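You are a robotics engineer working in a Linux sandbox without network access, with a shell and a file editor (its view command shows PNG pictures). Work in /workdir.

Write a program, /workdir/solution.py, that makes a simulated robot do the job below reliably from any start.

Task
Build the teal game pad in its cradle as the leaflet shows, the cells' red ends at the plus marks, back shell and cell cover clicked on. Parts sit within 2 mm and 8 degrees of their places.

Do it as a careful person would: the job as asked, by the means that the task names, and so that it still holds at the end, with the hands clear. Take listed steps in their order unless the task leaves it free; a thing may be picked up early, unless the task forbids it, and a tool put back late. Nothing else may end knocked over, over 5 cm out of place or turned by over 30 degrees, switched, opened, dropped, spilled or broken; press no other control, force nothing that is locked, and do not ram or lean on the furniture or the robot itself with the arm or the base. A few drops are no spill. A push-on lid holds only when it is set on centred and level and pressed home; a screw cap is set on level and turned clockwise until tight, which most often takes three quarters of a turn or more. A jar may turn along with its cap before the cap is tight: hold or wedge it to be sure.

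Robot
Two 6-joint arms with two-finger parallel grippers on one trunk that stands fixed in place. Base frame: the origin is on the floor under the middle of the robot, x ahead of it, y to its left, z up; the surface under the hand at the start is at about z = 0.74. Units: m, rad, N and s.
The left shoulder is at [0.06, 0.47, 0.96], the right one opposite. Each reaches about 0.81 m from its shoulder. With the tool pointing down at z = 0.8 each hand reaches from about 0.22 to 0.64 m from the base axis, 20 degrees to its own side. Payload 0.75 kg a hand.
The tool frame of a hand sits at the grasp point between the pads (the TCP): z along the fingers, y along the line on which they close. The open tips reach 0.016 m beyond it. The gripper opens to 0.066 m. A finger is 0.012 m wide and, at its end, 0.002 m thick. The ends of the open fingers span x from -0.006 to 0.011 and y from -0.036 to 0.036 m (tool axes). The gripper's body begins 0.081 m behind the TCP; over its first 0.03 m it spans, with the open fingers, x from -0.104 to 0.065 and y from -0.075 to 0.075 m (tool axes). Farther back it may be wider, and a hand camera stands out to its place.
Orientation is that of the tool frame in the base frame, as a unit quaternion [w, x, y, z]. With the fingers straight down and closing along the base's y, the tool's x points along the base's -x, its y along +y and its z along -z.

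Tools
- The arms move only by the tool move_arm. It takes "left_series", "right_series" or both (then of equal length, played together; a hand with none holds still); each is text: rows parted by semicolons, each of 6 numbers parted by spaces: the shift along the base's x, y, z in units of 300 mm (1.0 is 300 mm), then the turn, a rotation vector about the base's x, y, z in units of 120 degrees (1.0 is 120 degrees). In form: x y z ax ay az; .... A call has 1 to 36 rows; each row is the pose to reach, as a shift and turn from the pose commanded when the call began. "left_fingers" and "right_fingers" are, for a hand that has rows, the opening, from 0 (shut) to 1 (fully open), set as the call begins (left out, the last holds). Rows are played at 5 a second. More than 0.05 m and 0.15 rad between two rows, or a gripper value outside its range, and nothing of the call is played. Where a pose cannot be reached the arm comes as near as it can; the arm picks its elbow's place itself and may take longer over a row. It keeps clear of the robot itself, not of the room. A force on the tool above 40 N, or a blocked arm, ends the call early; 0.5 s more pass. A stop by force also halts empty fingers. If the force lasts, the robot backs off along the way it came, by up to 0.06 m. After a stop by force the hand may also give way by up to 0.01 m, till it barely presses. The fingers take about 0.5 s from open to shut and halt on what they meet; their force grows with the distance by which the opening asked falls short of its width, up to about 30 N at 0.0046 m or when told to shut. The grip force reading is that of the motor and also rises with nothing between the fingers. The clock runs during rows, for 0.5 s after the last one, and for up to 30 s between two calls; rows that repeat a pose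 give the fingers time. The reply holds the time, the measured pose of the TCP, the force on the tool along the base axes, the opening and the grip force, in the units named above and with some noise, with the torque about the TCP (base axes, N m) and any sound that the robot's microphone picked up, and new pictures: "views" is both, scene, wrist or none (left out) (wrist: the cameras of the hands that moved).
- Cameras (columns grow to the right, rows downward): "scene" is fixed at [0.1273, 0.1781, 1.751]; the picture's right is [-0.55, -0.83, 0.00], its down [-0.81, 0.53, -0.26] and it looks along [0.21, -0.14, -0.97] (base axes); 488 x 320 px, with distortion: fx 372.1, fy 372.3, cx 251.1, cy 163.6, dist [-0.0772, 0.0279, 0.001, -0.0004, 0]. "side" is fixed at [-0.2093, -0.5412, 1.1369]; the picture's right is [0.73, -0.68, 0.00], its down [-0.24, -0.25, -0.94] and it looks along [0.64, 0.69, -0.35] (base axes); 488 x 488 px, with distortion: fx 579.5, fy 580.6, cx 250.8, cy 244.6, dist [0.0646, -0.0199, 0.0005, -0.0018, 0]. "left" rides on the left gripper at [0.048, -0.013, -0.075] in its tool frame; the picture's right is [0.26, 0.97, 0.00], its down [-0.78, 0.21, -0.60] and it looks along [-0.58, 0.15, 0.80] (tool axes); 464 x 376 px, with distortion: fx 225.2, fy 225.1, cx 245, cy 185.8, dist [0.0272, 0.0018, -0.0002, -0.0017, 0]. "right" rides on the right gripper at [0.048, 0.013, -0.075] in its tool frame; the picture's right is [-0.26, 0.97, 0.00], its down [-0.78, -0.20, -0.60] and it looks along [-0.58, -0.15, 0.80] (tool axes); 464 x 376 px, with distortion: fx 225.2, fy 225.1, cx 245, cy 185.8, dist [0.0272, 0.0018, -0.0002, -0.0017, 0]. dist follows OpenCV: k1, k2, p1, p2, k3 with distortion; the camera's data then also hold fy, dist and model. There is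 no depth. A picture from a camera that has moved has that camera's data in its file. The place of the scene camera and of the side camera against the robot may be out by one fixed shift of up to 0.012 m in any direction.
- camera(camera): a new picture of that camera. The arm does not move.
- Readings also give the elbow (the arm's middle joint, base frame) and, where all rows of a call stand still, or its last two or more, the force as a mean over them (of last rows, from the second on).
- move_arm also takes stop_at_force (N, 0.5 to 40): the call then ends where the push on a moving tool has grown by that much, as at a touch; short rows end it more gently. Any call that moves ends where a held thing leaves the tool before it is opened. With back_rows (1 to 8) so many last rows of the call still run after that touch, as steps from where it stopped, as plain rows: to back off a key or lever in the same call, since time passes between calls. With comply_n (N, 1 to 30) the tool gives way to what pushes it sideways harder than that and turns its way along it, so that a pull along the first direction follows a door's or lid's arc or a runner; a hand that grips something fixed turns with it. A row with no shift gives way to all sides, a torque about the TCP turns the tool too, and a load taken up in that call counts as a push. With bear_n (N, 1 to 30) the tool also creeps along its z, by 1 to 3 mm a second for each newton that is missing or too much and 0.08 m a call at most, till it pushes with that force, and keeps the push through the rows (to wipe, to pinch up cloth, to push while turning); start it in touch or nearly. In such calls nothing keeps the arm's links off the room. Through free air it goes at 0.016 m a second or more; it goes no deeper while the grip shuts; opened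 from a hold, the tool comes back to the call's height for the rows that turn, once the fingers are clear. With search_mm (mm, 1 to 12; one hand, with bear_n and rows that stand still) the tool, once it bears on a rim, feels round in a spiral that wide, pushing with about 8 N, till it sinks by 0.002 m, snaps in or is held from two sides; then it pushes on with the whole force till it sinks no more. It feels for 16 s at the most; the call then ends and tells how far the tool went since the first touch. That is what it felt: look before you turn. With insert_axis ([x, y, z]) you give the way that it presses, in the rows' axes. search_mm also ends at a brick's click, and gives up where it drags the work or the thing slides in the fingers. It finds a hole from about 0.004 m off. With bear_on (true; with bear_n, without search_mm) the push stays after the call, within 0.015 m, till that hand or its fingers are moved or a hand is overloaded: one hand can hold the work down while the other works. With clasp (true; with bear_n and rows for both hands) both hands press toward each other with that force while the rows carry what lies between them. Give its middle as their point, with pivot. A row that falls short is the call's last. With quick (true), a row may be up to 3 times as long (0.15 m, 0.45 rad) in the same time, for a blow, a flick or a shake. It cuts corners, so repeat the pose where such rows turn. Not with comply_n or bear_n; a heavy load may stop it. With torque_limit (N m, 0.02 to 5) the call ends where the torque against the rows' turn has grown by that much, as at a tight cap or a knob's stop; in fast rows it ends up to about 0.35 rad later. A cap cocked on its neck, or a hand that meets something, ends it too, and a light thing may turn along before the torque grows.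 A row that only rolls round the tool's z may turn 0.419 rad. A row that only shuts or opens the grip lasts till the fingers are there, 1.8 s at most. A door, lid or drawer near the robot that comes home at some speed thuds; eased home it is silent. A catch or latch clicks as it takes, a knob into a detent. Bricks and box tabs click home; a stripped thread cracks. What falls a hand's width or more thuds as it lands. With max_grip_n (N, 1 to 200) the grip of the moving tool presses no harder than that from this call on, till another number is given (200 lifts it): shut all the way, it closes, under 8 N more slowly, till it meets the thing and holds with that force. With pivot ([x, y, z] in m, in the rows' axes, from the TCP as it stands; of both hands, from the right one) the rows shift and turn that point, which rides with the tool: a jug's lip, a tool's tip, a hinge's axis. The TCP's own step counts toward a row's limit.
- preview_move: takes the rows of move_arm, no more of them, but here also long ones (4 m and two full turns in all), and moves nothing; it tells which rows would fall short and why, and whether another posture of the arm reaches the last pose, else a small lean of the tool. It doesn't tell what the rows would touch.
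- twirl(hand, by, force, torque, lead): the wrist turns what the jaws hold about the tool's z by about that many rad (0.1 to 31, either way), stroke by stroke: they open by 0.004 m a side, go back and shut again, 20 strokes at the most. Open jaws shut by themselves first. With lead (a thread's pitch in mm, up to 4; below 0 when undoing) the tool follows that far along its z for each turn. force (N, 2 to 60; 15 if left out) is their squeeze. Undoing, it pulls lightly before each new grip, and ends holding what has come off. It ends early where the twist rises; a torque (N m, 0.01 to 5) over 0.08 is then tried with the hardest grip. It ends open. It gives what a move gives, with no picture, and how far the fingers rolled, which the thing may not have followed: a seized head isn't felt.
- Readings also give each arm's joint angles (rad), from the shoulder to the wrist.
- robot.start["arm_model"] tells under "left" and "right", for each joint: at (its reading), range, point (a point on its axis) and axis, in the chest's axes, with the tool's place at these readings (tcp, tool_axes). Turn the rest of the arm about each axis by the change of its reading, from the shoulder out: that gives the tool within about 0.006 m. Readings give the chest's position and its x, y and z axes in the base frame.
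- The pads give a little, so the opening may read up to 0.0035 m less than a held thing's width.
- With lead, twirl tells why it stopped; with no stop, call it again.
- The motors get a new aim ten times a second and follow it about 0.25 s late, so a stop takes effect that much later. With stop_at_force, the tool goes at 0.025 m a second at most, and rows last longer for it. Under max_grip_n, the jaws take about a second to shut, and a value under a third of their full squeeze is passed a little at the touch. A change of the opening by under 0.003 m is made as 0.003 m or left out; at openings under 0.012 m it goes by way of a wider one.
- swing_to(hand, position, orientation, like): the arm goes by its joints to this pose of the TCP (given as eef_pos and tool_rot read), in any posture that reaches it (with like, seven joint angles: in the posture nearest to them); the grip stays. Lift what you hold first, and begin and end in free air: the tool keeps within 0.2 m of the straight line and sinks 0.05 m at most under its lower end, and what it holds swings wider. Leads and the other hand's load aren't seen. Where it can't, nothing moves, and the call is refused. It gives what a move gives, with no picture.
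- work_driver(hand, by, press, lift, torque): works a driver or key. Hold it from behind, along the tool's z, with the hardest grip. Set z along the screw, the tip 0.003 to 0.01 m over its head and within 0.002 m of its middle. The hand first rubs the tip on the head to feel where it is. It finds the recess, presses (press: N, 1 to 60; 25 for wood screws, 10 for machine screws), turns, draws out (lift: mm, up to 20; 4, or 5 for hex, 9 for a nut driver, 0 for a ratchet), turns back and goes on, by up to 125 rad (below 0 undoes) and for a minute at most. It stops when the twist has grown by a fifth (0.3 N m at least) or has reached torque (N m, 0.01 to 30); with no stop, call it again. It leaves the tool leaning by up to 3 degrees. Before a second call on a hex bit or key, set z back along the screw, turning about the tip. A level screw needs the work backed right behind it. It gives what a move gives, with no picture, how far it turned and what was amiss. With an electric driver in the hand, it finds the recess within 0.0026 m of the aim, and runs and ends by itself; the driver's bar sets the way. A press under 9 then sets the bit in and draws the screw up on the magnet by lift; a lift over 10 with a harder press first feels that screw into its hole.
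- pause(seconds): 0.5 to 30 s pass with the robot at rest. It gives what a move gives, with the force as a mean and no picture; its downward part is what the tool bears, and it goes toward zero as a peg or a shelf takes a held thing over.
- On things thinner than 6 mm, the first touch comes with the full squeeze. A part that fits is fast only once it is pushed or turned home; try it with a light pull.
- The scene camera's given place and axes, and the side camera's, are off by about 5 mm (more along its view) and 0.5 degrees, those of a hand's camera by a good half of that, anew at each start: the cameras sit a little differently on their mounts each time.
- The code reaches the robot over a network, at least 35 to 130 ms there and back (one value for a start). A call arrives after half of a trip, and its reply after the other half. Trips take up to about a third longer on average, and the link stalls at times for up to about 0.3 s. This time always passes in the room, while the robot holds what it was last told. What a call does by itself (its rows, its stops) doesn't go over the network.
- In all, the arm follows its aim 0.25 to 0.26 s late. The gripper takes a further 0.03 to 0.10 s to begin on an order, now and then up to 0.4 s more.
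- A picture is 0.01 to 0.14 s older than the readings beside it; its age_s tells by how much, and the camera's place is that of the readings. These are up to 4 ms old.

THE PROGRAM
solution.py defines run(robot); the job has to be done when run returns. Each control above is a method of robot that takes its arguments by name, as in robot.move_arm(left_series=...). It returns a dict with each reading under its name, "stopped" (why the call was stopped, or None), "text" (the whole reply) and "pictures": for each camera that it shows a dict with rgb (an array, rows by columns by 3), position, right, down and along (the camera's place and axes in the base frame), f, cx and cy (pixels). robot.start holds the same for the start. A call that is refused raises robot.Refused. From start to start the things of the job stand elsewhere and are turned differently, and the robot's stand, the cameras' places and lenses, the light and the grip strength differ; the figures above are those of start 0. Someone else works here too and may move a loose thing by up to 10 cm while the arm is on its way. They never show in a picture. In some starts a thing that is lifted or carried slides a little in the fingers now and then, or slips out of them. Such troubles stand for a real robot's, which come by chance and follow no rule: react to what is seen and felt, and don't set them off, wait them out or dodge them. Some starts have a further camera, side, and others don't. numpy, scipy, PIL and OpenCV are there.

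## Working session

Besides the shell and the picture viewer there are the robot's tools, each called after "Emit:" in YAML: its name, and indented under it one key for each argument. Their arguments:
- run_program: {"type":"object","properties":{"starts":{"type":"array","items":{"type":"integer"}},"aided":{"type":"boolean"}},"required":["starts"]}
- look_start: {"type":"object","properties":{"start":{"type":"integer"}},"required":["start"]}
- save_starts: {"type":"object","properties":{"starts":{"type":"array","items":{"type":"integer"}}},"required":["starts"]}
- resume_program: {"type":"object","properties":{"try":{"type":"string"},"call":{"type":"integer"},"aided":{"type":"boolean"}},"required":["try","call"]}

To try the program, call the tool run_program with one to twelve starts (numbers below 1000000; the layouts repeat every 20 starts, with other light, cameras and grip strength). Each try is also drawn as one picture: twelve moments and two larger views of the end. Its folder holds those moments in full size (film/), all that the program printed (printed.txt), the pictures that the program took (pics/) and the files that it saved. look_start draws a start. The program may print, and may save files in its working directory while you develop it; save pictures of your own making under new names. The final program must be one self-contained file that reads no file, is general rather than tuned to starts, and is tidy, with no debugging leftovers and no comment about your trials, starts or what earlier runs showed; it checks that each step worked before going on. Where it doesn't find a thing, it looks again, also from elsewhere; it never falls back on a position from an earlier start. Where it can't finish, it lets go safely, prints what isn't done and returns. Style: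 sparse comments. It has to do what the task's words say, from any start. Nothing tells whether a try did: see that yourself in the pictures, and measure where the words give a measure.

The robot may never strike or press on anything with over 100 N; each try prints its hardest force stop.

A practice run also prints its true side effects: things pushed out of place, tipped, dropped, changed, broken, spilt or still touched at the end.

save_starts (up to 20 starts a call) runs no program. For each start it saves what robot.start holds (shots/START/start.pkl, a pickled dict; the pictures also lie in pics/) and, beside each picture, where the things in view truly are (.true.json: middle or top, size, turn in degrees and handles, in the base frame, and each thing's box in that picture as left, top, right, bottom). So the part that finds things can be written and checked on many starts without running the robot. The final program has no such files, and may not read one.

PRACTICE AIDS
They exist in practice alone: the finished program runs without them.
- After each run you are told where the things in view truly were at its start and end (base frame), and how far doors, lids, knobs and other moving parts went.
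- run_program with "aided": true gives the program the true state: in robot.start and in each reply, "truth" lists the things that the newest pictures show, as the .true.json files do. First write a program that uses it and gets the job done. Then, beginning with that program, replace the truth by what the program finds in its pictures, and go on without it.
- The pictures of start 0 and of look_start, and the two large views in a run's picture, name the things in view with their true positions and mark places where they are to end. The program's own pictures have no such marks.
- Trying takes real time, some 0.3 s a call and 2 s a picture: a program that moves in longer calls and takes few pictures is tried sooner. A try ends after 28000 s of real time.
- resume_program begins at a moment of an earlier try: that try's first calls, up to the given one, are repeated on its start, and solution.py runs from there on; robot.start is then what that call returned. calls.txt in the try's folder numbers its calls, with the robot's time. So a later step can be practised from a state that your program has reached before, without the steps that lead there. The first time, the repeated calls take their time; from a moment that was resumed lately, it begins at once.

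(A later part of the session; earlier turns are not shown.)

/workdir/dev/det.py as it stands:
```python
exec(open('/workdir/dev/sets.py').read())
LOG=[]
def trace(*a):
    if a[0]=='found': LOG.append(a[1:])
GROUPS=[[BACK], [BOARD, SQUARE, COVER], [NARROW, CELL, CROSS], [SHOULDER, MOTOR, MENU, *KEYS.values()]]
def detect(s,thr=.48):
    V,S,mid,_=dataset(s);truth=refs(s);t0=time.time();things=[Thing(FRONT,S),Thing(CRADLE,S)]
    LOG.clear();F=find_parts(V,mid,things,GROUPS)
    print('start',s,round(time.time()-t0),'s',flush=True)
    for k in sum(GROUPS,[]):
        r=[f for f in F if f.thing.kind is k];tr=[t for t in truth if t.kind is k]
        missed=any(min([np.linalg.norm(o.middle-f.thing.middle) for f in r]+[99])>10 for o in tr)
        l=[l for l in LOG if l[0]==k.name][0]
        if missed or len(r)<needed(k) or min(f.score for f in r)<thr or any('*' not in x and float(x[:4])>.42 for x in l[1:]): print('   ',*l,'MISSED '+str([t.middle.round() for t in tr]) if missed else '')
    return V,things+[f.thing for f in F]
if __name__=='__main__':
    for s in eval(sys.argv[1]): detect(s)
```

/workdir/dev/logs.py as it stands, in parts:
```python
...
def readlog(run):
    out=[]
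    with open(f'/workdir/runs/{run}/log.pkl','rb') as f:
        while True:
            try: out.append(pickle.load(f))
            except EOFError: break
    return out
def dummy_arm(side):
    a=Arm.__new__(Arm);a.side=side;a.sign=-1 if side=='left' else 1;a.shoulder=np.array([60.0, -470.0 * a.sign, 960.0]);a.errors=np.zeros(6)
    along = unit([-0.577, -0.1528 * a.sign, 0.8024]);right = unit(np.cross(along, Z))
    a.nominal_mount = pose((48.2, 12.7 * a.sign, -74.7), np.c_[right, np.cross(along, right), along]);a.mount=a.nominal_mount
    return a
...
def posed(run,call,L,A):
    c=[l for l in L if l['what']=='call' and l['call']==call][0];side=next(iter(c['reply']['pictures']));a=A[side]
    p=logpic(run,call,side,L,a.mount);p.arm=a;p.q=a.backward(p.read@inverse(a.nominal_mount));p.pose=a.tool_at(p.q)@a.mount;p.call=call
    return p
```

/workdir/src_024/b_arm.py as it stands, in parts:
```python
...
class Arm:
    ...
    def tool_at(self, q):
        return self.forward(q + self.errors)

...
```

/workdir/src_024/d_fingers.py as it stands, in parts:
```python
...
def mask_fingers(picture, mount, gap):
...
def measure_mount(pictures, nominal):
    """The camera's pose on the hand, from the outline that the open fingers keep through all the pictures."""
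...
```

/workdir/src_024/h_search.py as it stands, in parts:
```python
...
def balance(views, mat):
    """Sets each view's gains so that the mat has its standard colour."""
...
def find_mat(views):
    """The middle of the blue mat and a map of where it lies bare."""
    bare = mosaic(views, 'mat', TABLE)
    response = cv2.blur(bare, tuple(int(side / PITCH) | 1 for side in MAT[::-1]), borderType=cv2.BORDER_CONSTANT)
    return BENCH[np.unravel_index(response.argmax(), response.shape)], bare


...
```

```bash
cd /workdir && cat src/h_search.py
```

```text
# ---------------------------------------------------------------- search

# Ranges of hue, chroma and value; glare leaves the first two as they are.
COLOURS = {'orange': (17, 27, 75, 255, 150, 999), 'purple': (268, 278, 42, 120, 100, 200), 'pink': (-26, -16, 60, 135, 150, 999),
           'white': (20, 70, 3, 26, 195, 999), 'grey': (-20, 50, 0, 13, 140, 185), 'black': (0, 360, 0, 5, 0, 52),
           'brass': (38, 50, 65, 255, 95, 999), 'yellow': (45, 54, 70, 255, 110, 999), 'red': (-8, 10, 55, 255, 80, 999),
           'green': (118, 146, 22, 62, 55, 115), 'holder': (32, 46, 15, 30, 150, 200), 'pad': (25, 70, 3, 20, 165, 205),
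           'teal': (172, 180, 32, 100, 75, 145), 'mat': (212, 228, 17, 31, 70, 105)}
MAT_COLOUR = np.array([67, 76, 92])
PITCH = 2.0
BENCH = np.stack(np.meshgrid(np.arange(150, 850, PITCH), np.arange(-580, 540, PITCH), indexing='ij'), -1)


def shade_at(way):
    """How dark the hand's shadow may make a spot that lies this far from the camera."""
    return np.clip((way ** 2).sum(-1) / 205 ** 2, 0.5, 1)


def likeness(colours, name, shade=1.0):
    h0, h1, c0, c1, v0, v1 = COLOURS[name]
    c0, v0 = c0 * shade, v0 * shade
    hue, chroma, value = np.moveaxis(colours, -1, 0)
    off_hue = np.sin(np.radians(np.minimum(abs((hue - (h0 + h1) / 2 + 180) % 360 - 180) - (h1 - h0) / 2, 90)))
    misses = (off_hue * chroma / (9 - 6 * shade + 0.015 * chroma), np.maximum(c0 - chroma, chroma - c1) / (3 + 0.08 * chroma),
              np.maximum(v0 - value, value - v1) / (10 + 0.2 * value))
    return np.exp(-0.5 * sum(np.maximum(miss, 0) ** 2 for miss in misses))


def balance(views, mat):
    """Sets each view's gains so that the mat has its standard colour."""
    points = BENCH[::5, ::5][(abs(BENCH[::5, ::5] - mat) < MAT / 2 - 30).all(2)]
    points, logs = np.c_[points, np.full(len(points), TABLE)], {}
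    for view in views:
        pixels = view.pixels(points)
        shown = view.clear(pixels) & (unit(points - view.pose[:3, 3]) @ view.pose[:3, 2] > 0.5)
        logs[view] = np.log(sample(view.smooth, pixels)[shown] + 1)
    for view in views:
        usual = np.median(np.vstack([own for other, own in logs.items() if other.arm is view.arm]), 0)
        alike = logs[view][np.ptp(logs[view] - usual, axis=1) < 0.25]
        view.gain = (MAT_COLOUR / np.exp(np.median(alike, 0) if len(alike) > 40 else usual)).astype(np.float32)


def bench_cells(points):
    at = np.clip(np.round((points[..., :2] - BENCH[0, 0]) / PITCH), 0, np.array(BENCH.shape[:2]) - 1).astype(int)
    return at[..., 0], at[..., 1]


def mosaic(views, colour, height):
    """For each cell of the bench, how well the views agree that the colour lies there at this height."""
    size = BENCH.shape[1::-1]
    coarse = cv2.resize(BENCH, (size[0] // 5, size[1] // 5))
    coarse = np.dstack([coarse, np.full(coarse.shape[:2], height)])
    total, weights = np.zeros(BENCH.shape[:2]), np.full(BENCH.shape[:2], 1e-3)
    for view in views:
        way = view.pose[:3, 3] - coarse
        weight = unit(way)[..., 2] ** 6 * 200 ** 2 / (way ** 2).sum(-1) * (way @ view.pose[:3, 2] < -30)
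        pixels = cv2.resize(view.pixels(coarse).astype(np.float32), size)
        weight = cv2.resize(weight, size)
        used = weight > 0.002
        used[used] = view.clear(pixels[used])
        total[used] += weight[used] * likeness(view.colours(pixels)[used], colour, cv2.resize(shade_at(way), size)[used])
        weights[used] += weight[used]
    return (total / weights).astype(np.float32)


def peaks(response, count, apart):
    """The cells of the highest peaks."""
    top = (response == cv2.dilate(response, np.ones((2 * int(apart / PITCH) + 1,) * 2))) & (response > 0.08)
    return np.argwhere(top)[np.argsort(-response[top])[:count]]


def plan_view(shape, T):
    """For each colour that the shape shows from above: its cells, its height and the cells round about."""
    points, colours = carry(T, shape.skin[0]), np.array([p.colour for p in shape.prisms])[shape.skin[2] - 1]
    half = int(np.linalg.norm(points[:, :2], axis=1).max() / PITCH) + 6
    top = np.full((2 * half + 1,) * 2, -1)
    order = np.argsort(points[:, 2])
    top[tuple(np.round(points[order, :2] / PITCH).astype(int).T + half)] = order
    near = cv2.dilate((top >= 0).astype(np.uint8), cv2.getStructuringElement(cv2.MORPH_ELLIPSE, (9, 9))) > 0
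    return {name: (own, points[top[own], 2].mean(), near & ~own)
            for name in COLOURS if (own := (top >= 0) & (colours[top] == name)).sum() > 0.12 * (top >= 0).sum()}


def screens(things, thing):
    """The shapes and poses of the other things that may hide this one."""
    return [(other.kind.shape, other.pose) for other in things if other is not thing and other.kind is not CRADLE
            and np.linalg.norm(other.middle - thing.middle) < other.kind.shape.radius + thing.kind.shape.radius + 25]


def neighbours(things, thing):
    """The loose things that lie within a finger's width of this one, the nearest first."""
    skin = cKDTree(carry(thing.pose, thing.kind.shape.skin[0]))
    gaps = {other: skin.query(carry(other.pose, other.kind.shape.skin[0][:2000]))[0].min()
            for other in things if other is not thing and other.local is None and other.sure}
    return sorted((other for other in gaps if gaps[other] < 20), key=gaps.get)


def paint(picture, shape, T, others=()):
    """How well the picture has the shape's colours where the shape would show."""
    points, normals, numbers = (a[:600] for a in shape.skin)
    eye = carry(inverse(T), picture.pose[:3, 3])
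    weight = np.maximum((normals * unit(eye - points)).sum(1), 0) * (0.25 + np.maximum(normals @ T[2, :3], 0) ** 2)
    pixels = picture.pixels(carry(T, points))
    weight *= picture.clear(pixels) & ~shape.hides(points + 0.7 * normals, eye)
    for other, U in others:
        weight *= ~other.hides(carry(inverse(U) @ T, points), carry(inverse(U), picture.pose[:3, 3]))
    colours, names = picture.colours(pixels), np.array([p.colour for p in shape.prisms])[numbers - 1]
    heights = points @ T[2, :3]
    shade = np.where(heights < heights.max() - 0.5, 0.5, 1) * shade_at(eye - points)
    shares = [(np.sqrt(weight[own].sum()), np.average(likeness(colours[own], name, shade[own]), 0, weight[own]))
              for name in COLOURS if weight[own := names == name].sum() > 2]
    return np.average([share for _, share in shares], weights=[size for size, _ in shares]) if shares else 0.0


def ranked(views, middle, radius, others):
    """The views that show the spot, the best first."""
    points = middle + 0.7 * radius * about(Z, np.arange(8) * np.pi / 4)[..., 0]

    def worth(view):
        eye = view.pose[:3, 3]
        shown = view.clear(view.pixels(points)) & ((points - eye) @ view.pose[:3, 2] > 30)
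        for other, U in others:
            shown &= ~other.hides(carry(inverse(U), points), carry(inverse(U), eye))
        return shown.mean() ** 2 * (eye - middle)[2] ** 0.5 / np.linalg.norm(eye - middle) ** 1.5

    worths = np.array([worth(view) for view in views])
    return [views[k] for k in np.argsort(-worths) if worths[k] > 0.3 * worths.max()]


def looseness(kind, T, across, height, tilt, yaw):
    """A prior for a fit that keeps a round part from rolling about its own axis."""
    prior = doubt(across, height, tilt, yaw)
    prior[3:, 3:] += (kind.turns == ROUND or kind is CROSS) * 1e5 * np.outer(T[:3, 2], T[:3, 2])
    return prior


@dataclass
class Find:
    score: float
    thing: Thing
    sightings: list


def examine(views, kind, guess, others, height=1.5, tilt=0.7):
    """Fits a guess in several views and tells how well they bear out the pose that they agree on."""
    loose, T, information, sightings = looseness(kind, guess, 6, height, tilt, 10), guess, np.zeros((6, 6)), []
    for view in views:
        start = sweep(view, kind.shape, T, 3, others)[1]
        seen = fit(view, kind.shape, start, loose, (3, 2, 1.5, 1), others, T)
        sightings.append(seen)
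        weight = trust(seen) * seen.support ** 2
        information += weight
        T = nudged(T, np.linalg.solve(information + 0.1 * loose, weight @ difference(seen.pose, T)))
    tight, scores = looseness(kind, T, 0.5, 0.5, 0.3, 1.5), []
    for view in views:
        seen = fit(view, kind.shape, T, tight, (1.5, 1), others)
        scores.append(seen.support * np.sqrt(paint(view, kind.shape, seen.pose, others)))
    return Find(np.mean(sorted(scores)[len(scores) // 4:]) * min(1, 0.6 + 0.2 * len(scores)), Thing(kind, T), sightings)


def overlap(thing, other):
    points, normals, _ = (a[:600] for a in thing.kind.shape.skin)
    return (other.kind.shape.inside(carry(inverse(other.pose) @ thing.pose, points - 0.6 * normals)) > 0).mean() > 0.15


def likely_spots(views, kind, rests, area, count):
    """Where the bench has the colours of the part: for each spot the poses that could lie there."""
    shape, images, poses, responses = kind.shape, {}, [], []
    for rest in rests:
        for yaw in np.arange(0, 360 / (kind.turns if abs(rest[2, 2]) > 0.999 else 1), np.clip(300 / shape.radius, 6, 20)):
            poses.append(turned(Z, yaw) @ rest)
            matches = [np.zeros(area.shape, np.float32)]
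            for name, (own, height, beside) in plan_view(shape, poses[-1]).items():
                if name not in images:
                    images[name] = mosaic(views, name, kind.level + 0.9 * height)
                matches.append(cv2.filter2D(images[name], -1, own / own.sum() - beside / beside.sum()))
            responses.append(np.clip(255 * area * sum(matches) / max(len(matches) - 1, 1), 0, 255).astype(np.uint8))
    reach = 1 if len(rests) == 1 else round(0.7 * shape.radius / PITCH)
    responses, spots = np.pad(responses, ((0, 0), (reach, reach), (reach, reach))), []
    shifts = PITCH * (np.argwhere(np.ones((2 * reach + 1,) * 2)) - reach)
    for row, column in peaks(responses.max(0)[reach:-reach, reach:-reach] / 255, count, 0.8 * shape.radius):
        there = responses[:, row:row + 2 * reach + 1, column:column + 2 * reach + 1].reshape(len(poses), -1)
        spots.append([shifted(poses[k], np.r_[BENCH[row, column] + shifts[there[k].argmax()], kind.level])
                      for k in np.flatnonzero(there.max(1) > (0.8 if shape.radius > 20 else 0.55) * there.max())])
    return spots


def leanings(T):
    """Poses in which a flat thing at T may lean on something."""
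    for axis, degrees in ((X, 0), (X, 11), (X, -11), (X, 24), (X, -24), (Y, 9), (Y, -9)):
        yield lifted(T @ turned(axis, degrees), (24 if axis is X else 60) * abs(np.sin(np.radians(degrees))))


def settled(thing):
    """The pose nearest to the thing's in which it lies the usual way on its level."""
    kind = thing.kind
    T = turned(Z, heading(thing.pose @ inverse(kind.rests[0]))) @ lifted(kind.rests[0], kind.level)
    return shifted(T, (thing.middle - carry(T, kind.shape.middle)) * (1, 1, 0))


def agreement(views, shape, T, others):
    """A quick measure of how well the views bear out a guess."""
    checks = [(view, *sweep(view, shape, T, 4, others)) for view in views[:3]]
    return np.mean([edges * np.sqrt(paint(view, shape, U, others)) for view, edges, U in checks])


def promise(views, kind, guesses, things, anyhow):
    """A quick test of the guesses for one spot: (merit, the guesses in order, the views and the things that screen it)."""
    shape = kind.shape
    if anyhow:
        relief = Relief(things, guesses[0][:3, 3])
        guesses = [lifted(T, rise) for T in guesses for rise in dict.fromkeys((relief.footing(shape, T), TABLE - kind.level))]
    thing = Thing(kind, guesses[0])
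    if kind is BOARD:
        guesses = [U for T in guesses for U in leanings(T)]
    others = screens(things, thing)
    good = ranked(views, thing.middle, shape.radius, others)[:4]
    if not good:
        return 0.0, [], good, others
    swept = [T for _, T in sorted((sweep(good[0], shape, T, 4 + shape.radius / 8, others) for T in guesses), key=lambda item: -item[0])]
    return agreement(good, shape, swept[0], others), swept, good, others


def search(views, kind, things, area, anyhow=False):
    """The likeliest places of a kind of part, the best first; the area weighs each cell of the bench.

    It looks for parts that lie the usual way on their level, or else for those that lie anyhow and on anything."""
    shape, found = kind.shape, []
    spots = likely_spots(views, kind, kind.rests if anyhow else kind.rests[:1], area, 4 if shape.radius > 60 else 12 if shape.radius > 20 else 40)
    for _, guesses, good, others in sorted((promise(views, kind, spot, things, anyhow) for spot in spots), key=lambda item: -item[0])[:7]:
        if anyhow:
            guesses = sorted(guesses[:45], key=lambda T: -agreement(good, shape, T, others))
        rivals = []
        for T in guesses[:min(6 + 4 * anyhow, 1 + len(guesses) // 5 + 3 * anyhow)]:
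            raised = carry(T, shape.corners)[:, 2].min() > kind.level + 1
            rivals.append(examine(good, kind, T, others, *((8, 8) if raised or kind is BOARD else (1.5, 0.7))))
            if rivals[-1].score < 0.15:
                break
        found += sorted(rivals, key=lambda find: -find.score ** 0.1 * sum(seen.evidence for seen in find.sightings))[:1 if anyhow else None]
    for find in found:
        sunk = max(TABLE - 3.5 - carry(find.thing.pose, shape.corners)[:, 2].min(), 0)
        find.score *= area[bench_cells(find.thing.middle)] * (0.92 if kind.tumble(find.thing.pose) > FALLEN else 1) / (1 + sunk / 8)
    return assign(found, things, lambda kind: len(found))


def assign(finds, things, wanted):
    """The best of the finds that leave each other and the things room, as many of each kind as are wanted."""
    chosen = []
    for find in sorted(finds, key=lambda find: -find.score):
        kind, taken = find.thing.kind, [other.thing for other in chosen]
        if sum(other.kind is kind for other in taken) < wanted(kind) and not any(
                overlap(find.thing, other) for other in things + taken):
            chosen.append(find)
    return chosen


def search_area(mat, things):
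    """How likely a loose part is in each cell: most on the mat, but for its stud, and less round about."""
    x, y = np.moveaxis(BENCH - mat, -1, 0)
    area = np.select([(x < -260) | (x > 300) | (y < -500) | (y > 400) | (BENCH[..., 0] < TRUNK + 12),
                      (x > 210) | (y > 335) | (y < -430), y < -335, np.hypot(x - 180, y + 305) < 9], [0, 0.7, 0.9, 0.65], 1)
    for thing in things:
        if thing.kind is not BOARD:
            area[bench_cells(carry(thing.pose, thing.kind.shape.skin[0]))] = 0
    return area


def find_mat(views):
    """The middle of the blue mat and a map of where it lies bare."""
    bare = mosaic(views, 'mat', TABLE)
    response = cv2.blur(bare, tuple(int(side / PITCH) | 1 for side in MAT[::-1]), borderType=cv2.BORDER_CONSTANT)
    return BENCH[np.unravel_index(response.argmax(), response.shape)], bare


def needed(kind):
    return sum(step.kind is kind for step in STEPS)


def find_parts(views, mat, things, groups):
    """Finds the parts group by group; the kinds of one group compete for the places."""
    finds = []
    for group in groups:
        known = things + [find.thing for find in finds]
        area = search_area(mat, known)
        rivals = [find for kind in group for find in search(views, kind, known, area) if find.score > 0.25]
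        finds += assign(rivals, known, needed)
        for kind in group:  # dev
            trace('found', kind.name, *[f"{f.score:.2f}{'*' if any(f is g for g in finds) else ''}@{f.thing.middle.round().astype(int)}" for f in rivals if f.thing.kind is kind][:needed(kind) + 2])  # dev
    return finds
```

```bash
cd /workdir && sed -n 262,276p src/i_job.py; cat runs/024_start60/trace.txt | head -20; cat runs/024_start60/printed.txt | head -20; ls runs/024_start60/pics | head -50; cat dev/show.py; cat dev/t57.py
```

```text
            self.forget(thing)
            self.let_go(arm, max(arm.gap + 6, opening))
            raise Setback(f'the grip on the {kind.name} failed')
        arm.load, arm.hold = thing, nudged(inverse(plan.grasp), miss * (1, 0, 1, 0, 1, 0))
        self.grasp, self.width = plan.grasp, plan.width
        arm.go(lifted(arm.tool, 20), 6, look=True)
        self.watch_load(arm, 1)
        return True

    def let_go(self, arm, opening):
        arm.relax()
        arm.stay(4, opening=opening)
        arm.load = None
        arm.go(lifted(arm.tool, 30), 5, free=False, look=True)

[8] mount 0.93 [ 2.55 -0.44  2.15  0.17  0.33  0.06]
[15] mount 0.92 [ 1.41  1.25  0.25 -0.16  0.03  0.13]
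[24] mount 0.92 [ 2.53 -0.5   2.11  0.14  0.35  0.04]
[31] mount 0.9 [ 1.37  1.23  0.2  -0.17  0.07  0.13]
[40] mount 0.92 [ 2.54 -0.42  2.16  0.18  0.33  0.06]
[47] mount 0.92 [ 1.44  1.18  0.29 -0.19  0.    0.1 ]
survey: the front shell is not on the mat
survey: the front shell is not on the mat
survey: the front shell is not on the mat
Not done: pink key, orange key, purple key, white key, menu key, menu key, cross key, motor, motor, shoulder key, shoulder key, square pad, square pad, narrow pad, board, cell, cell, back shell, cover
real 71 cpu 5 sim 98.8 MB 186
000_left.json
000_left.png
000_right.json
000_right.png
000_scene.json
000_scene.png
000_side.json
000_side.png
003_right.json
003_right.png
004_right.json
004_right.png
006_right.json
006_right.png
007_right.json
007_right.png
008_right.json
008_right.png
010_right.json
010_right.png
012_left.json
012_left.png
014_left.json
014_left.png
015_left.json
015_left.png
016_left.json
016_left.png
018_left.json
018_left.png
019_left.json
019_left.png
024_right.json
024_right.png
025_right.json
025_right.png
027_right.json
027_right.png
028_right.json
028_right.png
029_right.json
029_right.png
031_right.json
031_right.png
033_left.json
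033_left.png
035_left.json
035_left.png
036_left.json
036_left.png
exec(open('/workdir/dev/logs.py').read())
K={k.name:k for k in [*KEYS.values(),MENU,CROSS,MOTOR,SHOULDER,SQUARE,NARROW,BOARD,CELL,BACK,COVER,FRONT]}
def show(run,cs,s=3,half=(70,60),cols=4,full=False,plain=False,only=None,gam=.7,on=False):
    L=readlog(run);ims=[]
    for c in cs:
        S=[l for l in L if l['what']=='sight' and l['call']==c]
        call=[l for l in L if l['what']=='call' and l['call']==c][0]
        if not call['reply'].get('pictures'): continue
        side=S[0]['side'] if S else next(iter(call['reply']['pictures']))
        mount=([l['mount'] for l in L if l['what']=='sight' and l['side']==side]+[dummy_arm(side).mount])[0]
        p=logpic(run,c,side,L,mount,S[0]['camera'] if S else None)
        if only: S=[l for l in S if only in l['kind']]
        items=[(K[l['kind']].shape,inverse(p.pose)@l['pose']) for l in S]
        tip=p.project(carry(inverse(mount),TIP))-(0,15)
        if on and S: tip=p.pixels(carry(S[0]['pose'],K[S[0]['kind']].shape.middle))
        f=np.vstack([np.linspace(a,b,8) for a,b in zip(finger_section(16.5),np.roll(finger_section(16.5),2,0))])
        items.append(p.project(carry(inverse(mount),on_fingers(f,p.gap).reshape(-1,3))))
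        box=None if full else np.r_[tip-half,tip+half]
        ims.append(label(draw(p,[] if plain else items,s,box,gam),f'{c} '+' '.join(f"{l['kind'][:4]}:{l['support']:.2f}" for l in S)))
    tile(ims,cols)
if __name__=='__main__':
    a=sys.argv;o=eval('dict('+(a[3] if len(a)>3 else '')+')');show(a[1],eval(a[2]),**o)
exec(open('/workdir/dev/logs.py').read())
import time
K={k.name:k for k in [*KEYS.values(),MENU,CROSS,MOTOR,SHOULDER,SQUARE,NARROW,BOARD,CELL,BACK,COVER,FRONT,CRADLE]}
def state(run,c):
    A=arms_of(run);arms=list(A.values())
    fs=sorted(glob.glob(f'/workdir/runs/{run}/states/*.pkl'),key=lambda f:abs(int(f.split('/')[-1][:-4])-c))
    st=pickle.load(open(fs[0],'rb'))
    return arms,[Thing(K[n],T,None if s is None else STEPS[s],*L) for n,T,s,*L in st['things']]
_r=open('/workdir/dev/rec.py').read();exec(_r[_r.index('KINDS ='):_r.index('def restore')])
def jobat(run,c):
    job=Job.__new__(Job);job.arms=list(arms_of(run).values())
    load_state(job,pickle.load(open(sorted(glob.glob(f'/workdir/runs/{run}/states/*.pkl'),key=lambda f:abs(int(f.split('/')[-1][:-4])-c))[0],'rb')))
    return job
```

```bash
cd /workdir && cat dev/logs.py; cat det.sh; python dev/show.py 024_start60 "[3,4,6,7,8,10,12,14,15,16,18,19]" "s=1,cols=4,plain=True,full=True,gam=1"
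```

```text
exec(open('/workdir/dev/eng.py').read())
def readlog(run):
    out=[]
    with open(f'/workdir/runs/{run}/log.pkl','rb') as f:
        while True:
            try: out.append(pickle.load(f))
            except EOFError: break
    return out
def dummy_arm(side):
    a=Arm.__new__(Arm);a.side=side;a.sign=-1 if side=='left' else 1;a.shoulder=np.array([60.0, -470.0 * a.sign, 960.0]);a.errors=np.zeros(6)
    along = unit([-0.577, -0.1528 * a.sign, 0.8024]);right = unit(np.cross(along, Z))
    a.nominal_mount = pose((48.2, 12.7 * a.sign, -74.7), np.c_[right, np.cross(along, right), along]);a.mount=a.nominal_mount
    return a
def logpic(run,call,side,L=None,mount=None,camera=None,gap=None):
    c=[l for l in L if l['what']=='call' and l['call']==call][0]
    s=dict(c['reply']['pictures'][side]);n=sum(1 for l in L if l['what']=='call' and l['call']<=call and side in (l['reply'].get('pictures') or {}))
    files=sorted(glob.glob(f'/workdir/runs/{run}/pics/*_{side}.png'),key=lambda f:int(f.split('/')[-1].split('_')[0]))
    if not files[0].split('/')[-1].startswith('000'): n-=1
    s['rgb']=cv2.imread(files[n])[:,:,::-1].copy()
    p=Picture(s);p.gap=1000*c['reply'][side+'_finger_gap']
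    if camera is not None: p.pose=camera
    if mount is not None: mask_fingers(p,mount,p.gap)
    return p
def logpic(run,call,side,L=None,mount=None,camera=None,gap=None):
    c=[l for l in L if l['what']=='call' and l['call']==call][0]
    s=dict(c['reply']['pictures'][side]);n=sum(1 for l in L if l['what']=='call' and l['call']<=call and side in (l['reply'].get('pictures') or {}))
    files=sorted(glob.glob(f'/workdir/runs/{run}/pics/*_{side}.png'),key=lambda f:int(f.split('/')[-1].split('_')[0]))
    n-=0 if side in (L[0]['reply'].get('pictures') or {}) else 1
    s['rgb']=cv2.imread(files[n])[:,:,::-1].copy()
    p=Picture(s);p.gap=1000*c['reply'][side+'_finger_gap']
    if camera is not None: p.pose=camera
    if mount is not None: mask_fingers(p,mount,p.gap)
    return p
def arms_of(run):
    st=pickle.load(open(sorted(glob.glob(f'/workdir/runs/{run}/states/*.pkl'))[0],'rb'));A={k:dummy_arm(k) for k in('left','right')}
    for a,(d,_) in zip(A.values(),st['arms']): a.mount,a.errors,a.mat=d['mount'],d['errors'],d['mat']
    return A
def posed(run,call,L,A):
    c=[l for l in L if l['what']=='call' and l['call']==call][0];side=next(iter(c['reply']['pictures']));a=A[side]
    p=logpic(run,call,side,L,a.mount);p.arm=a;p.q=a.backward(p.read@inverse(a.nominal_mount));p.pose=a.tool_at(p.q)@a.mount;p.call=call
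    return p
cd /workdir; export OMP_NUM_THREADS=1; (python dev/det.py "SETS[0::2]" > tmp/m0.txt 2>&1 &  python dev/det.py "SETS[1::2]" > tmp/m1.txt 2>&1; wait); cat tmp/m0.txt tmp/m1.txt
```

View /workdir/tmp/a.png

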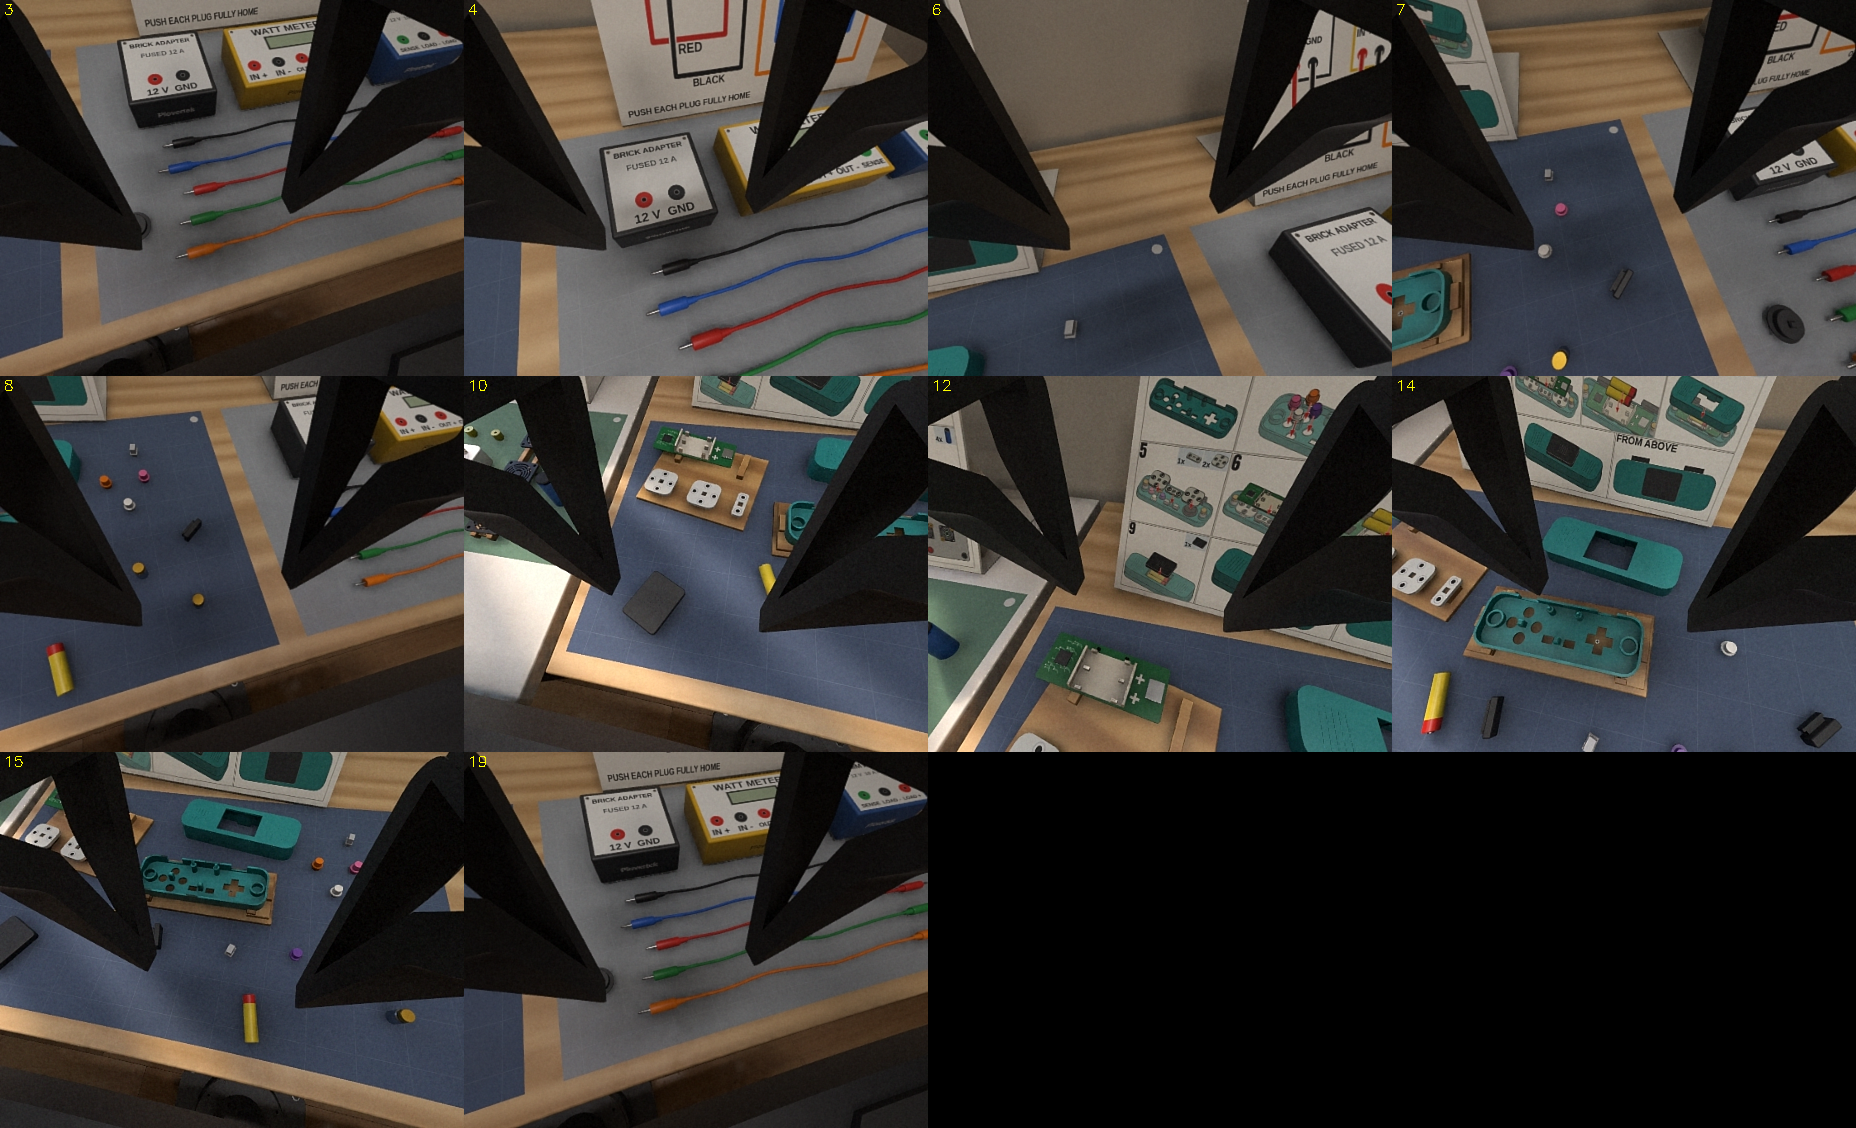

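```bash
cd /workdir && cat dev/eng.py; cat > dev/t84.py <<'EOF'
exec(open('/workdir/dev/logs.py').read())
def overview(run):
    L=readlog(run);A={k:dummy_arm(k) for k in('left','right')}
    calls=[l for l in L if l['what']=='call' and l['reply'].get('pictures')][:12]
    views=[posed(run,l['call'],L,A) for l in calls]
    for a in A.values():
        own=[v for v in views if v.arm is a]
        a.mount=measure_mount(own,a.nominal_mount)
        for v in own: mask_fingers(v,a.mount,v.gap); v.pose=a.tool_at(v.q)@a.mount
    return views
def trace(*a): pass
if __name__=='__main__':
  for run in sys.argv[1:]:
    views=overview(run)
    balance(views,np.array([500.,0]));m,bare=find_mat(views)
    print(run,m,[v.gain.round(2).tolist() for v in views])
    balance(views,m);m,bare=find_mat(views)
    print(run,m,[v.gain.round(2).tolist() for v in views])
EOF
python dev/t84.py 024_start60 024_start57; grep -h "mat" runs/02[1-4]*/trace.txt | grep shell | head -40
```

```text
import sys,glob,pickle,json,time
for _f in sorted(glob.glob('/workdir/src/*.py')):
    exec(compile(open(_f).read(),_f,'exec'))
def trace(*a): pass
def record(*a): pass
def shown(*a): pass
np.set_printoptions(precision=2,suppress=True,linewidth=200)
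def getviews(run):
    out=[]
    for l in pickle.load(open(f'/workdir/runs/{run}/log.pkl','rb')):
        if l['tag']=='view':
            p=Picture(l['r']['pictures'][l['side']]);p.side=l['side'];p.r=l['r'];p.cmd=l['cmd'];p.run=run;p.gap=l['r'][l['side']+'_finger_gap']*1000;out.append(p)
    return out
def loadpic(path):
    c=json.load(open(path.replace('.png','.json')));c['rgb']=cv2.imread(path)[:,:,::-1].copy();return Picture(c)
def draw(p,items,s=3,box=None,gam=0.7,col=(0,0,255),rot=True):
    im=(255*(p.rgb[:,:,::-1]/255.)**gam).astype(np.uint8)
    x0,y0,x1,y1=[int(v) for v in box] if box is not None else (0,0,*p.size)
    M=np.array([[s,0,-s*x0+(s-1)/2],[0,s,-s*y0+(s-1)/2]],float)
    im=cv2.warpAffine(im,M,(int((x1-x0)*s),int((y1-y0)*s)),flags=cv2.INTER_CUBIC)
    for it in items:
        if isinstance(it,tuple):
            sh,T=it[:2];k=visible_edges(p,sh,T,it[2] if len(it)>2 else ());uv=p.project(carry(T,sh.points[k]))
        else: uv=it
        for u in uv@M[:,:2].T+M[:,2]:
            if 0<=u[0]<im.shape[1]-1 and 0<=u[1]<im.shape[0]-1: im[int(u[1]):int(u[1])+2,int(u[0]):int(u[0])+2]=col
    return im[::-1,::-1].copy() if rot else im
def tile(ims,cols,out='/workdir/tmp/a.png'):
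    H=max(i.shape[0] for i in ims);W=max(i.shape[1] for i in ims)
    ims=[cv2.copyMakeBorder(i,0,H-i.shape[0],0,W-i.shape[1],0) for i in ims]
    while len(ims)%cols: ims.append(ims[0]*0)
    cv2.imwrite(out,np.vstack([np.hstack(ims[i:i+cols]) for i in range(0,len(ims),cols)]))
def label(im,t): cv2.putText(im,str(t),(3,14),0,0.5,(0,255,255),1);return im
def darkmask(p):
    s=cv2.GaussianBlur(p.rgb.astype(np.float32),(0,0),1.2);mx=s.max(2);mn=s.min(2)
    m=((mx<np.percentile(mx,90)*0.5)&(mx-mn<0.3*mx+4)).astype(np.uint8)
    m=cv2.morphologyEx(m,cv2.MORPH_OPEN,np.ones((7,7)));p.masked=cv2.dilate(m,np.ones((7,7)))
def simplefit(p,sh,T,spreads=(5,3,2,1.3,1,0.8),others=(),sig=(30,30,30,.2,.2,.2)):
    T0=T;I=np.diag(1/np.array(sig,float)**2)
    for sp in spreads:
        k=visible_edges(p,sh,T,others)
        if len(k)<8: return T,0,0
        for it in range(3):
            r,w,J=edge_equations(p,T,sh.points[k],sh.tangents[k],sp)
            d=np.zeros(6);e=difference(T0,T)
            for _ in range(3):
                W=w/(1+((r-J@d)/(0.6*sp))**2)**2
                d=np.linalg.solve(J.T@(J*W[:,None])+I,J.T@(W*r)+I@e)
            T=nudged(T,d)
    return T,float((w*(abs(r)<0.7)).mean()),len(k)
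_Shape=Shape
_memo={'rec':None,'play':None}
def _along(self,a,b):
    if _memo['play'] is not None: n=next(_memo['play'])
    else:
        n=max(1,round(np.linalg.norm(b-a)/self.spacing))
        if _memo['rec'] is not None: _memo['rec'].append(n)
    return a+(b-a)*((np.arange(n)+0.5)/n)[:,None]
Shape._along=_along
def parjac(mk,par,free):
    _memo['rec']=[];sh=mk(par);cnt=_memo['rec'];_memo['rec']=None;D=[]
    for f in free:
        for e in (0.004,-0.004):
            try:
                q=dict(par);q[f]+=e;_memo['play']=iter(cnt);s2=mk(q);d=(s2.all_points-sh.all_points)[sh.kept]/e;break
            except (StopIteration,ValueError): pass
            finally: _memo['play']=None
        D.append(d)
    return sh,np.stack(D,-1) if D else np.zeros(sh.points.shape+(0,))
def fitpar(mk,par,free,obs,spreads,verbose=True,sig=1.0):
    """obs: list of [picture,T,(prior mean T, info 6x6) or None, others]"""
    par=dict(par)
    for sp in spreads:
        sh,D=parjac(mk,par,free);n=len(free);H=np.eye(n)/sig**2*30;g=np.zeros(n);keep=[];scs=[]
        for o in obs:
            p,T=o[0],o[1];k=visible_edges(p,sh,T,o[3] if len(o)>3 else ());k=distinct_edges(p,sh,T,k) if len(k) else k
            if len(k)<10: keep.append(None);continue
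            r,w,J=edge_equations(p,T,sh.points[k],sh.tangents[k],sp)
            Jp=np.einsum('ni,nik->nk',J[:,:3]@T[:3,:3],D[k]);W=w/(1+(r/(0.7*sp))**2)**2
            A=J.T@(J*W[:,None])+np.diag([.01]*3+[30]*3);b=J.T@(W*r)
            if len(o)>2 and o[2] is not None: A=A+o[2][1];b=b+o[2][1]@difference(o[2][0],T)
            B=J.T@(Jp*W[:,None]);Ai=np.linalg.inv(A)
            H+=Jp.T@(Jp*W[:,None])-B.T@Ai@B;g+=Jp.T@(W*r)-B.T@Ai@b;keep.append((Ai,b,B));scs.append((w*(abs(r)<.6)).mean())
        d=np.linalg.solve(H,g)
        for f,x in zip(free,d): par[f]=round(float(par[f]+x),3)
        for o,kp in zip(obs,keep):
            if kp: o[1]=nudged(o[1],kp[0]@(kp[1]-kp[2]@d))
        if verbose: print(sp,round(np.mean(scs),3),round(abs(d).max(),2) if n else 0,end=' | ')
    print('\n',par);print('sd',{f:round(float(x),2) for f,x in zip(free,np.sqrt(np.diag(np.linalg.inv(H))))})
    return par
class _R: pass
def loadrun(run):
    L=pickle.load(open(f'/workdir/runs/{run}/log.pkl','rb'));r=_R();r.start=L[0]['r']
    arms={k:Arm(r,k) for k in ('left','right')};out=[]
    for l in L:
        p=arms[l['side']].note(l['r'])
        if p is not None: p.tag=l['tag'];p.l=l;p.side=l['side'];p.run=run;out.append(p)
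    return arms,out
def ticks(im,s,box,step=20):
    for x in range(int(box[0])//step*step,int(box[2]),step):
        X_=int((x-box[0])*s+(s-1)/2);cv2.line(im,(X_,0),(X_,6),(0,255,255));cv2.putText(im,str(x),(X_-10,18),0,.35,(0,255,255))
    for y in range(int(box[1])//step*step,int(box[3]),step):
        Y_=int((y-box[1])*s+(s-1)/2);cv2.line(im,(0,Y_),(6,Y_),(0,255,255));cv2.putText(im,str(y),(8,Y_+4),0,.35,(0,255,255))
    return im
024_start60 [ 426. -260.] [[0.6100000143051147, 0.699999988079071, 0.8500000238418579], [0.5799999833106995, 0.6600000262260437, 0.800000011920929], [0.6200000047683716, 0.7200000286102295, 0.8899999856948853], [0.6800000071525574, 0.7799999713897705, 0.949999988079071], [0.6700000166893005, 0.7699999809265137, 0.9300000071525574], [0.6000000238418579, 0.6899999976158142, 0.8399999737739563], [1.0700000524520874, 1.0800000429153442, 1.0499999523162842], [1.059999942779541, 1.0700000524520874, 1.0399999618530273], [1.190000057220459, 1.190000057220459, 1.1699999570846558], [1.0700000524520874, 1.059999942779541, 1.0499999523162842], [1.0700000524520874, 1.059999942779541, 1.059999942779541], [1.159999966621399, 1.149999976158142, 1.1299999952316284]]
024_start60 [ 426. -260.] [[0.7200000286102295, 0.8199999928474426, 0.9900000095367432], [0.6499999761581421, 0.7400000095367432, 0.8899999856948853], [0.5699999928474426, 0.6800000071525574, 0.8600000143051147], [0.6899999976158142, 0.7900000214576721, 0.9599999785423279], [0.6899999976158142, 0.7900000214576721, 0.949999988079071], [0.6499999761581421, 0.75, 0.8999999761581421], [1.0299999713897705, 1.0299999713897705, 1.0099999904632568], [1.0299999713897705, 1.0299999713897705, 1.0099999904632568], [1.0299999713897705, 1.0299999713897705, 1.0099999904632568], [0.9800000190734863, 0.9700000286102295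, 0.9599999785423279], [0.9700000286102295, 0.9700000286102295, 0.949999988079071], [1.100000023841858, 1.090000033378601, 1.0700000524520874]]
024_start57 [416. 112.] [[0.44999998807907104, 0.5400000214576721, 0.6700000166893005], [0.5699999928474426, 0.6899999976158142, 0.8100000023841858], [0.8199999928474426, 0.8799999952316284, 0.9100000262260437], [0.8799999952316284, 0.949999988079071, 0.9800000190734863], [0.8999999761581421, 0.9700000286102295, 0.9900000095367432], [0.8399999737739563, 0.8999999761581421, 0.9300000071525574], [1.1100000143051147, 1.090000033378601, 1.090000033378601], [1.0499999523162842, 1.0399999618530273, 1.0399999618530273], [1.0199999809265137, 1.0, 1.0099999904632568], [1.2000000476837158, 1.1699999570846558, 1.190000057220459], [1.0499999523162842, 1.0199999809265137, 1.0299999713897705], [1.0399999618530273, 1.0099999904632568, 1.0099999904632568]]
024_start57 [416. 110.] [[0.9100000262260437, 0.9599999785423279, 0.9900000095367432], [0.7599999904632568, 0.8199999928474426, 0.8299999833106995], [0.9100000262260437, 0.9599999785423279, 0.9900000095367432], [1.0299999713897705, 1.1299999952316284, 1.159999966621399], [0.9300000071525574, 1.0099999904632568, 1.0299999713897705], [0.8899999856948853, 0.9599999785423279, 0.9800000190734863], [1.159999966621399, 1.1399999856948853, 1.1299999952316284], [1.0700000524520874, 1.0399999618530273, 1.0399999618530273], [1.100000023841858, 1.0800000429153442, 1.0800000429153442], [1.2799999713897705, 1.2300000190734863, 1.2400000095367432], [1.0700000524520874, 1.0399999618530273, 1.0499999523162842], [1.0800000429153442, 1.0499999523162842, 1.0399999618530273]]
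[15] mat [470.  38.] shell [474.   38.  754.6]
[15] mat [474.  -4.] shell [476.    0.  754.6]
[15] mat [520.  46.] shell [528.   48.  754.6]
[15] mat [464. -66.] shell [474.  -64.  754.6]
[15] mat [476.  -4.] shell [478.    2.  754.6]
[15] mat [472.  -2.] shell [476.   -2.  754.6]
[15] mat [466. -28.] shell [472.   -8.  754.6]
[15] mat [418. -52.] shell [424.  -60.  754.6]
[15] mat [424. 100.] shell [430.  102.  754.6]
[15] mat [528.  42.] shell [534.   40.  754.6]
[15] mat [520.  46.] shell [526.   48.  754.6]
[15] mat [522.  52.] shell [528.   54.  754.6]
[15] mat [468. -26.] shell [474.  -10.  754.6]
[15] mat [418. -52.] shell [422.  -60.  754.6]
[15] mat [528.  42.] shell [532.   38.  754.6]
[15] mat [518.  46.] shell [526.   48.  754.6]
[15] mat [408.  76.] shell [416.   82.  754.6]
[15] mat [474.  48.] shell [480.   46.  754.6]
[15] mat [416. 112.] shell [434.  120.  754.6]
[15] mat [478.  -6.] shell [482.   -8.  754.6]
[15] mat [474. -52.] shell [480.  -56.  754.6]
[15] mat [520.  46.] shell [528.   48.  754.6]
```

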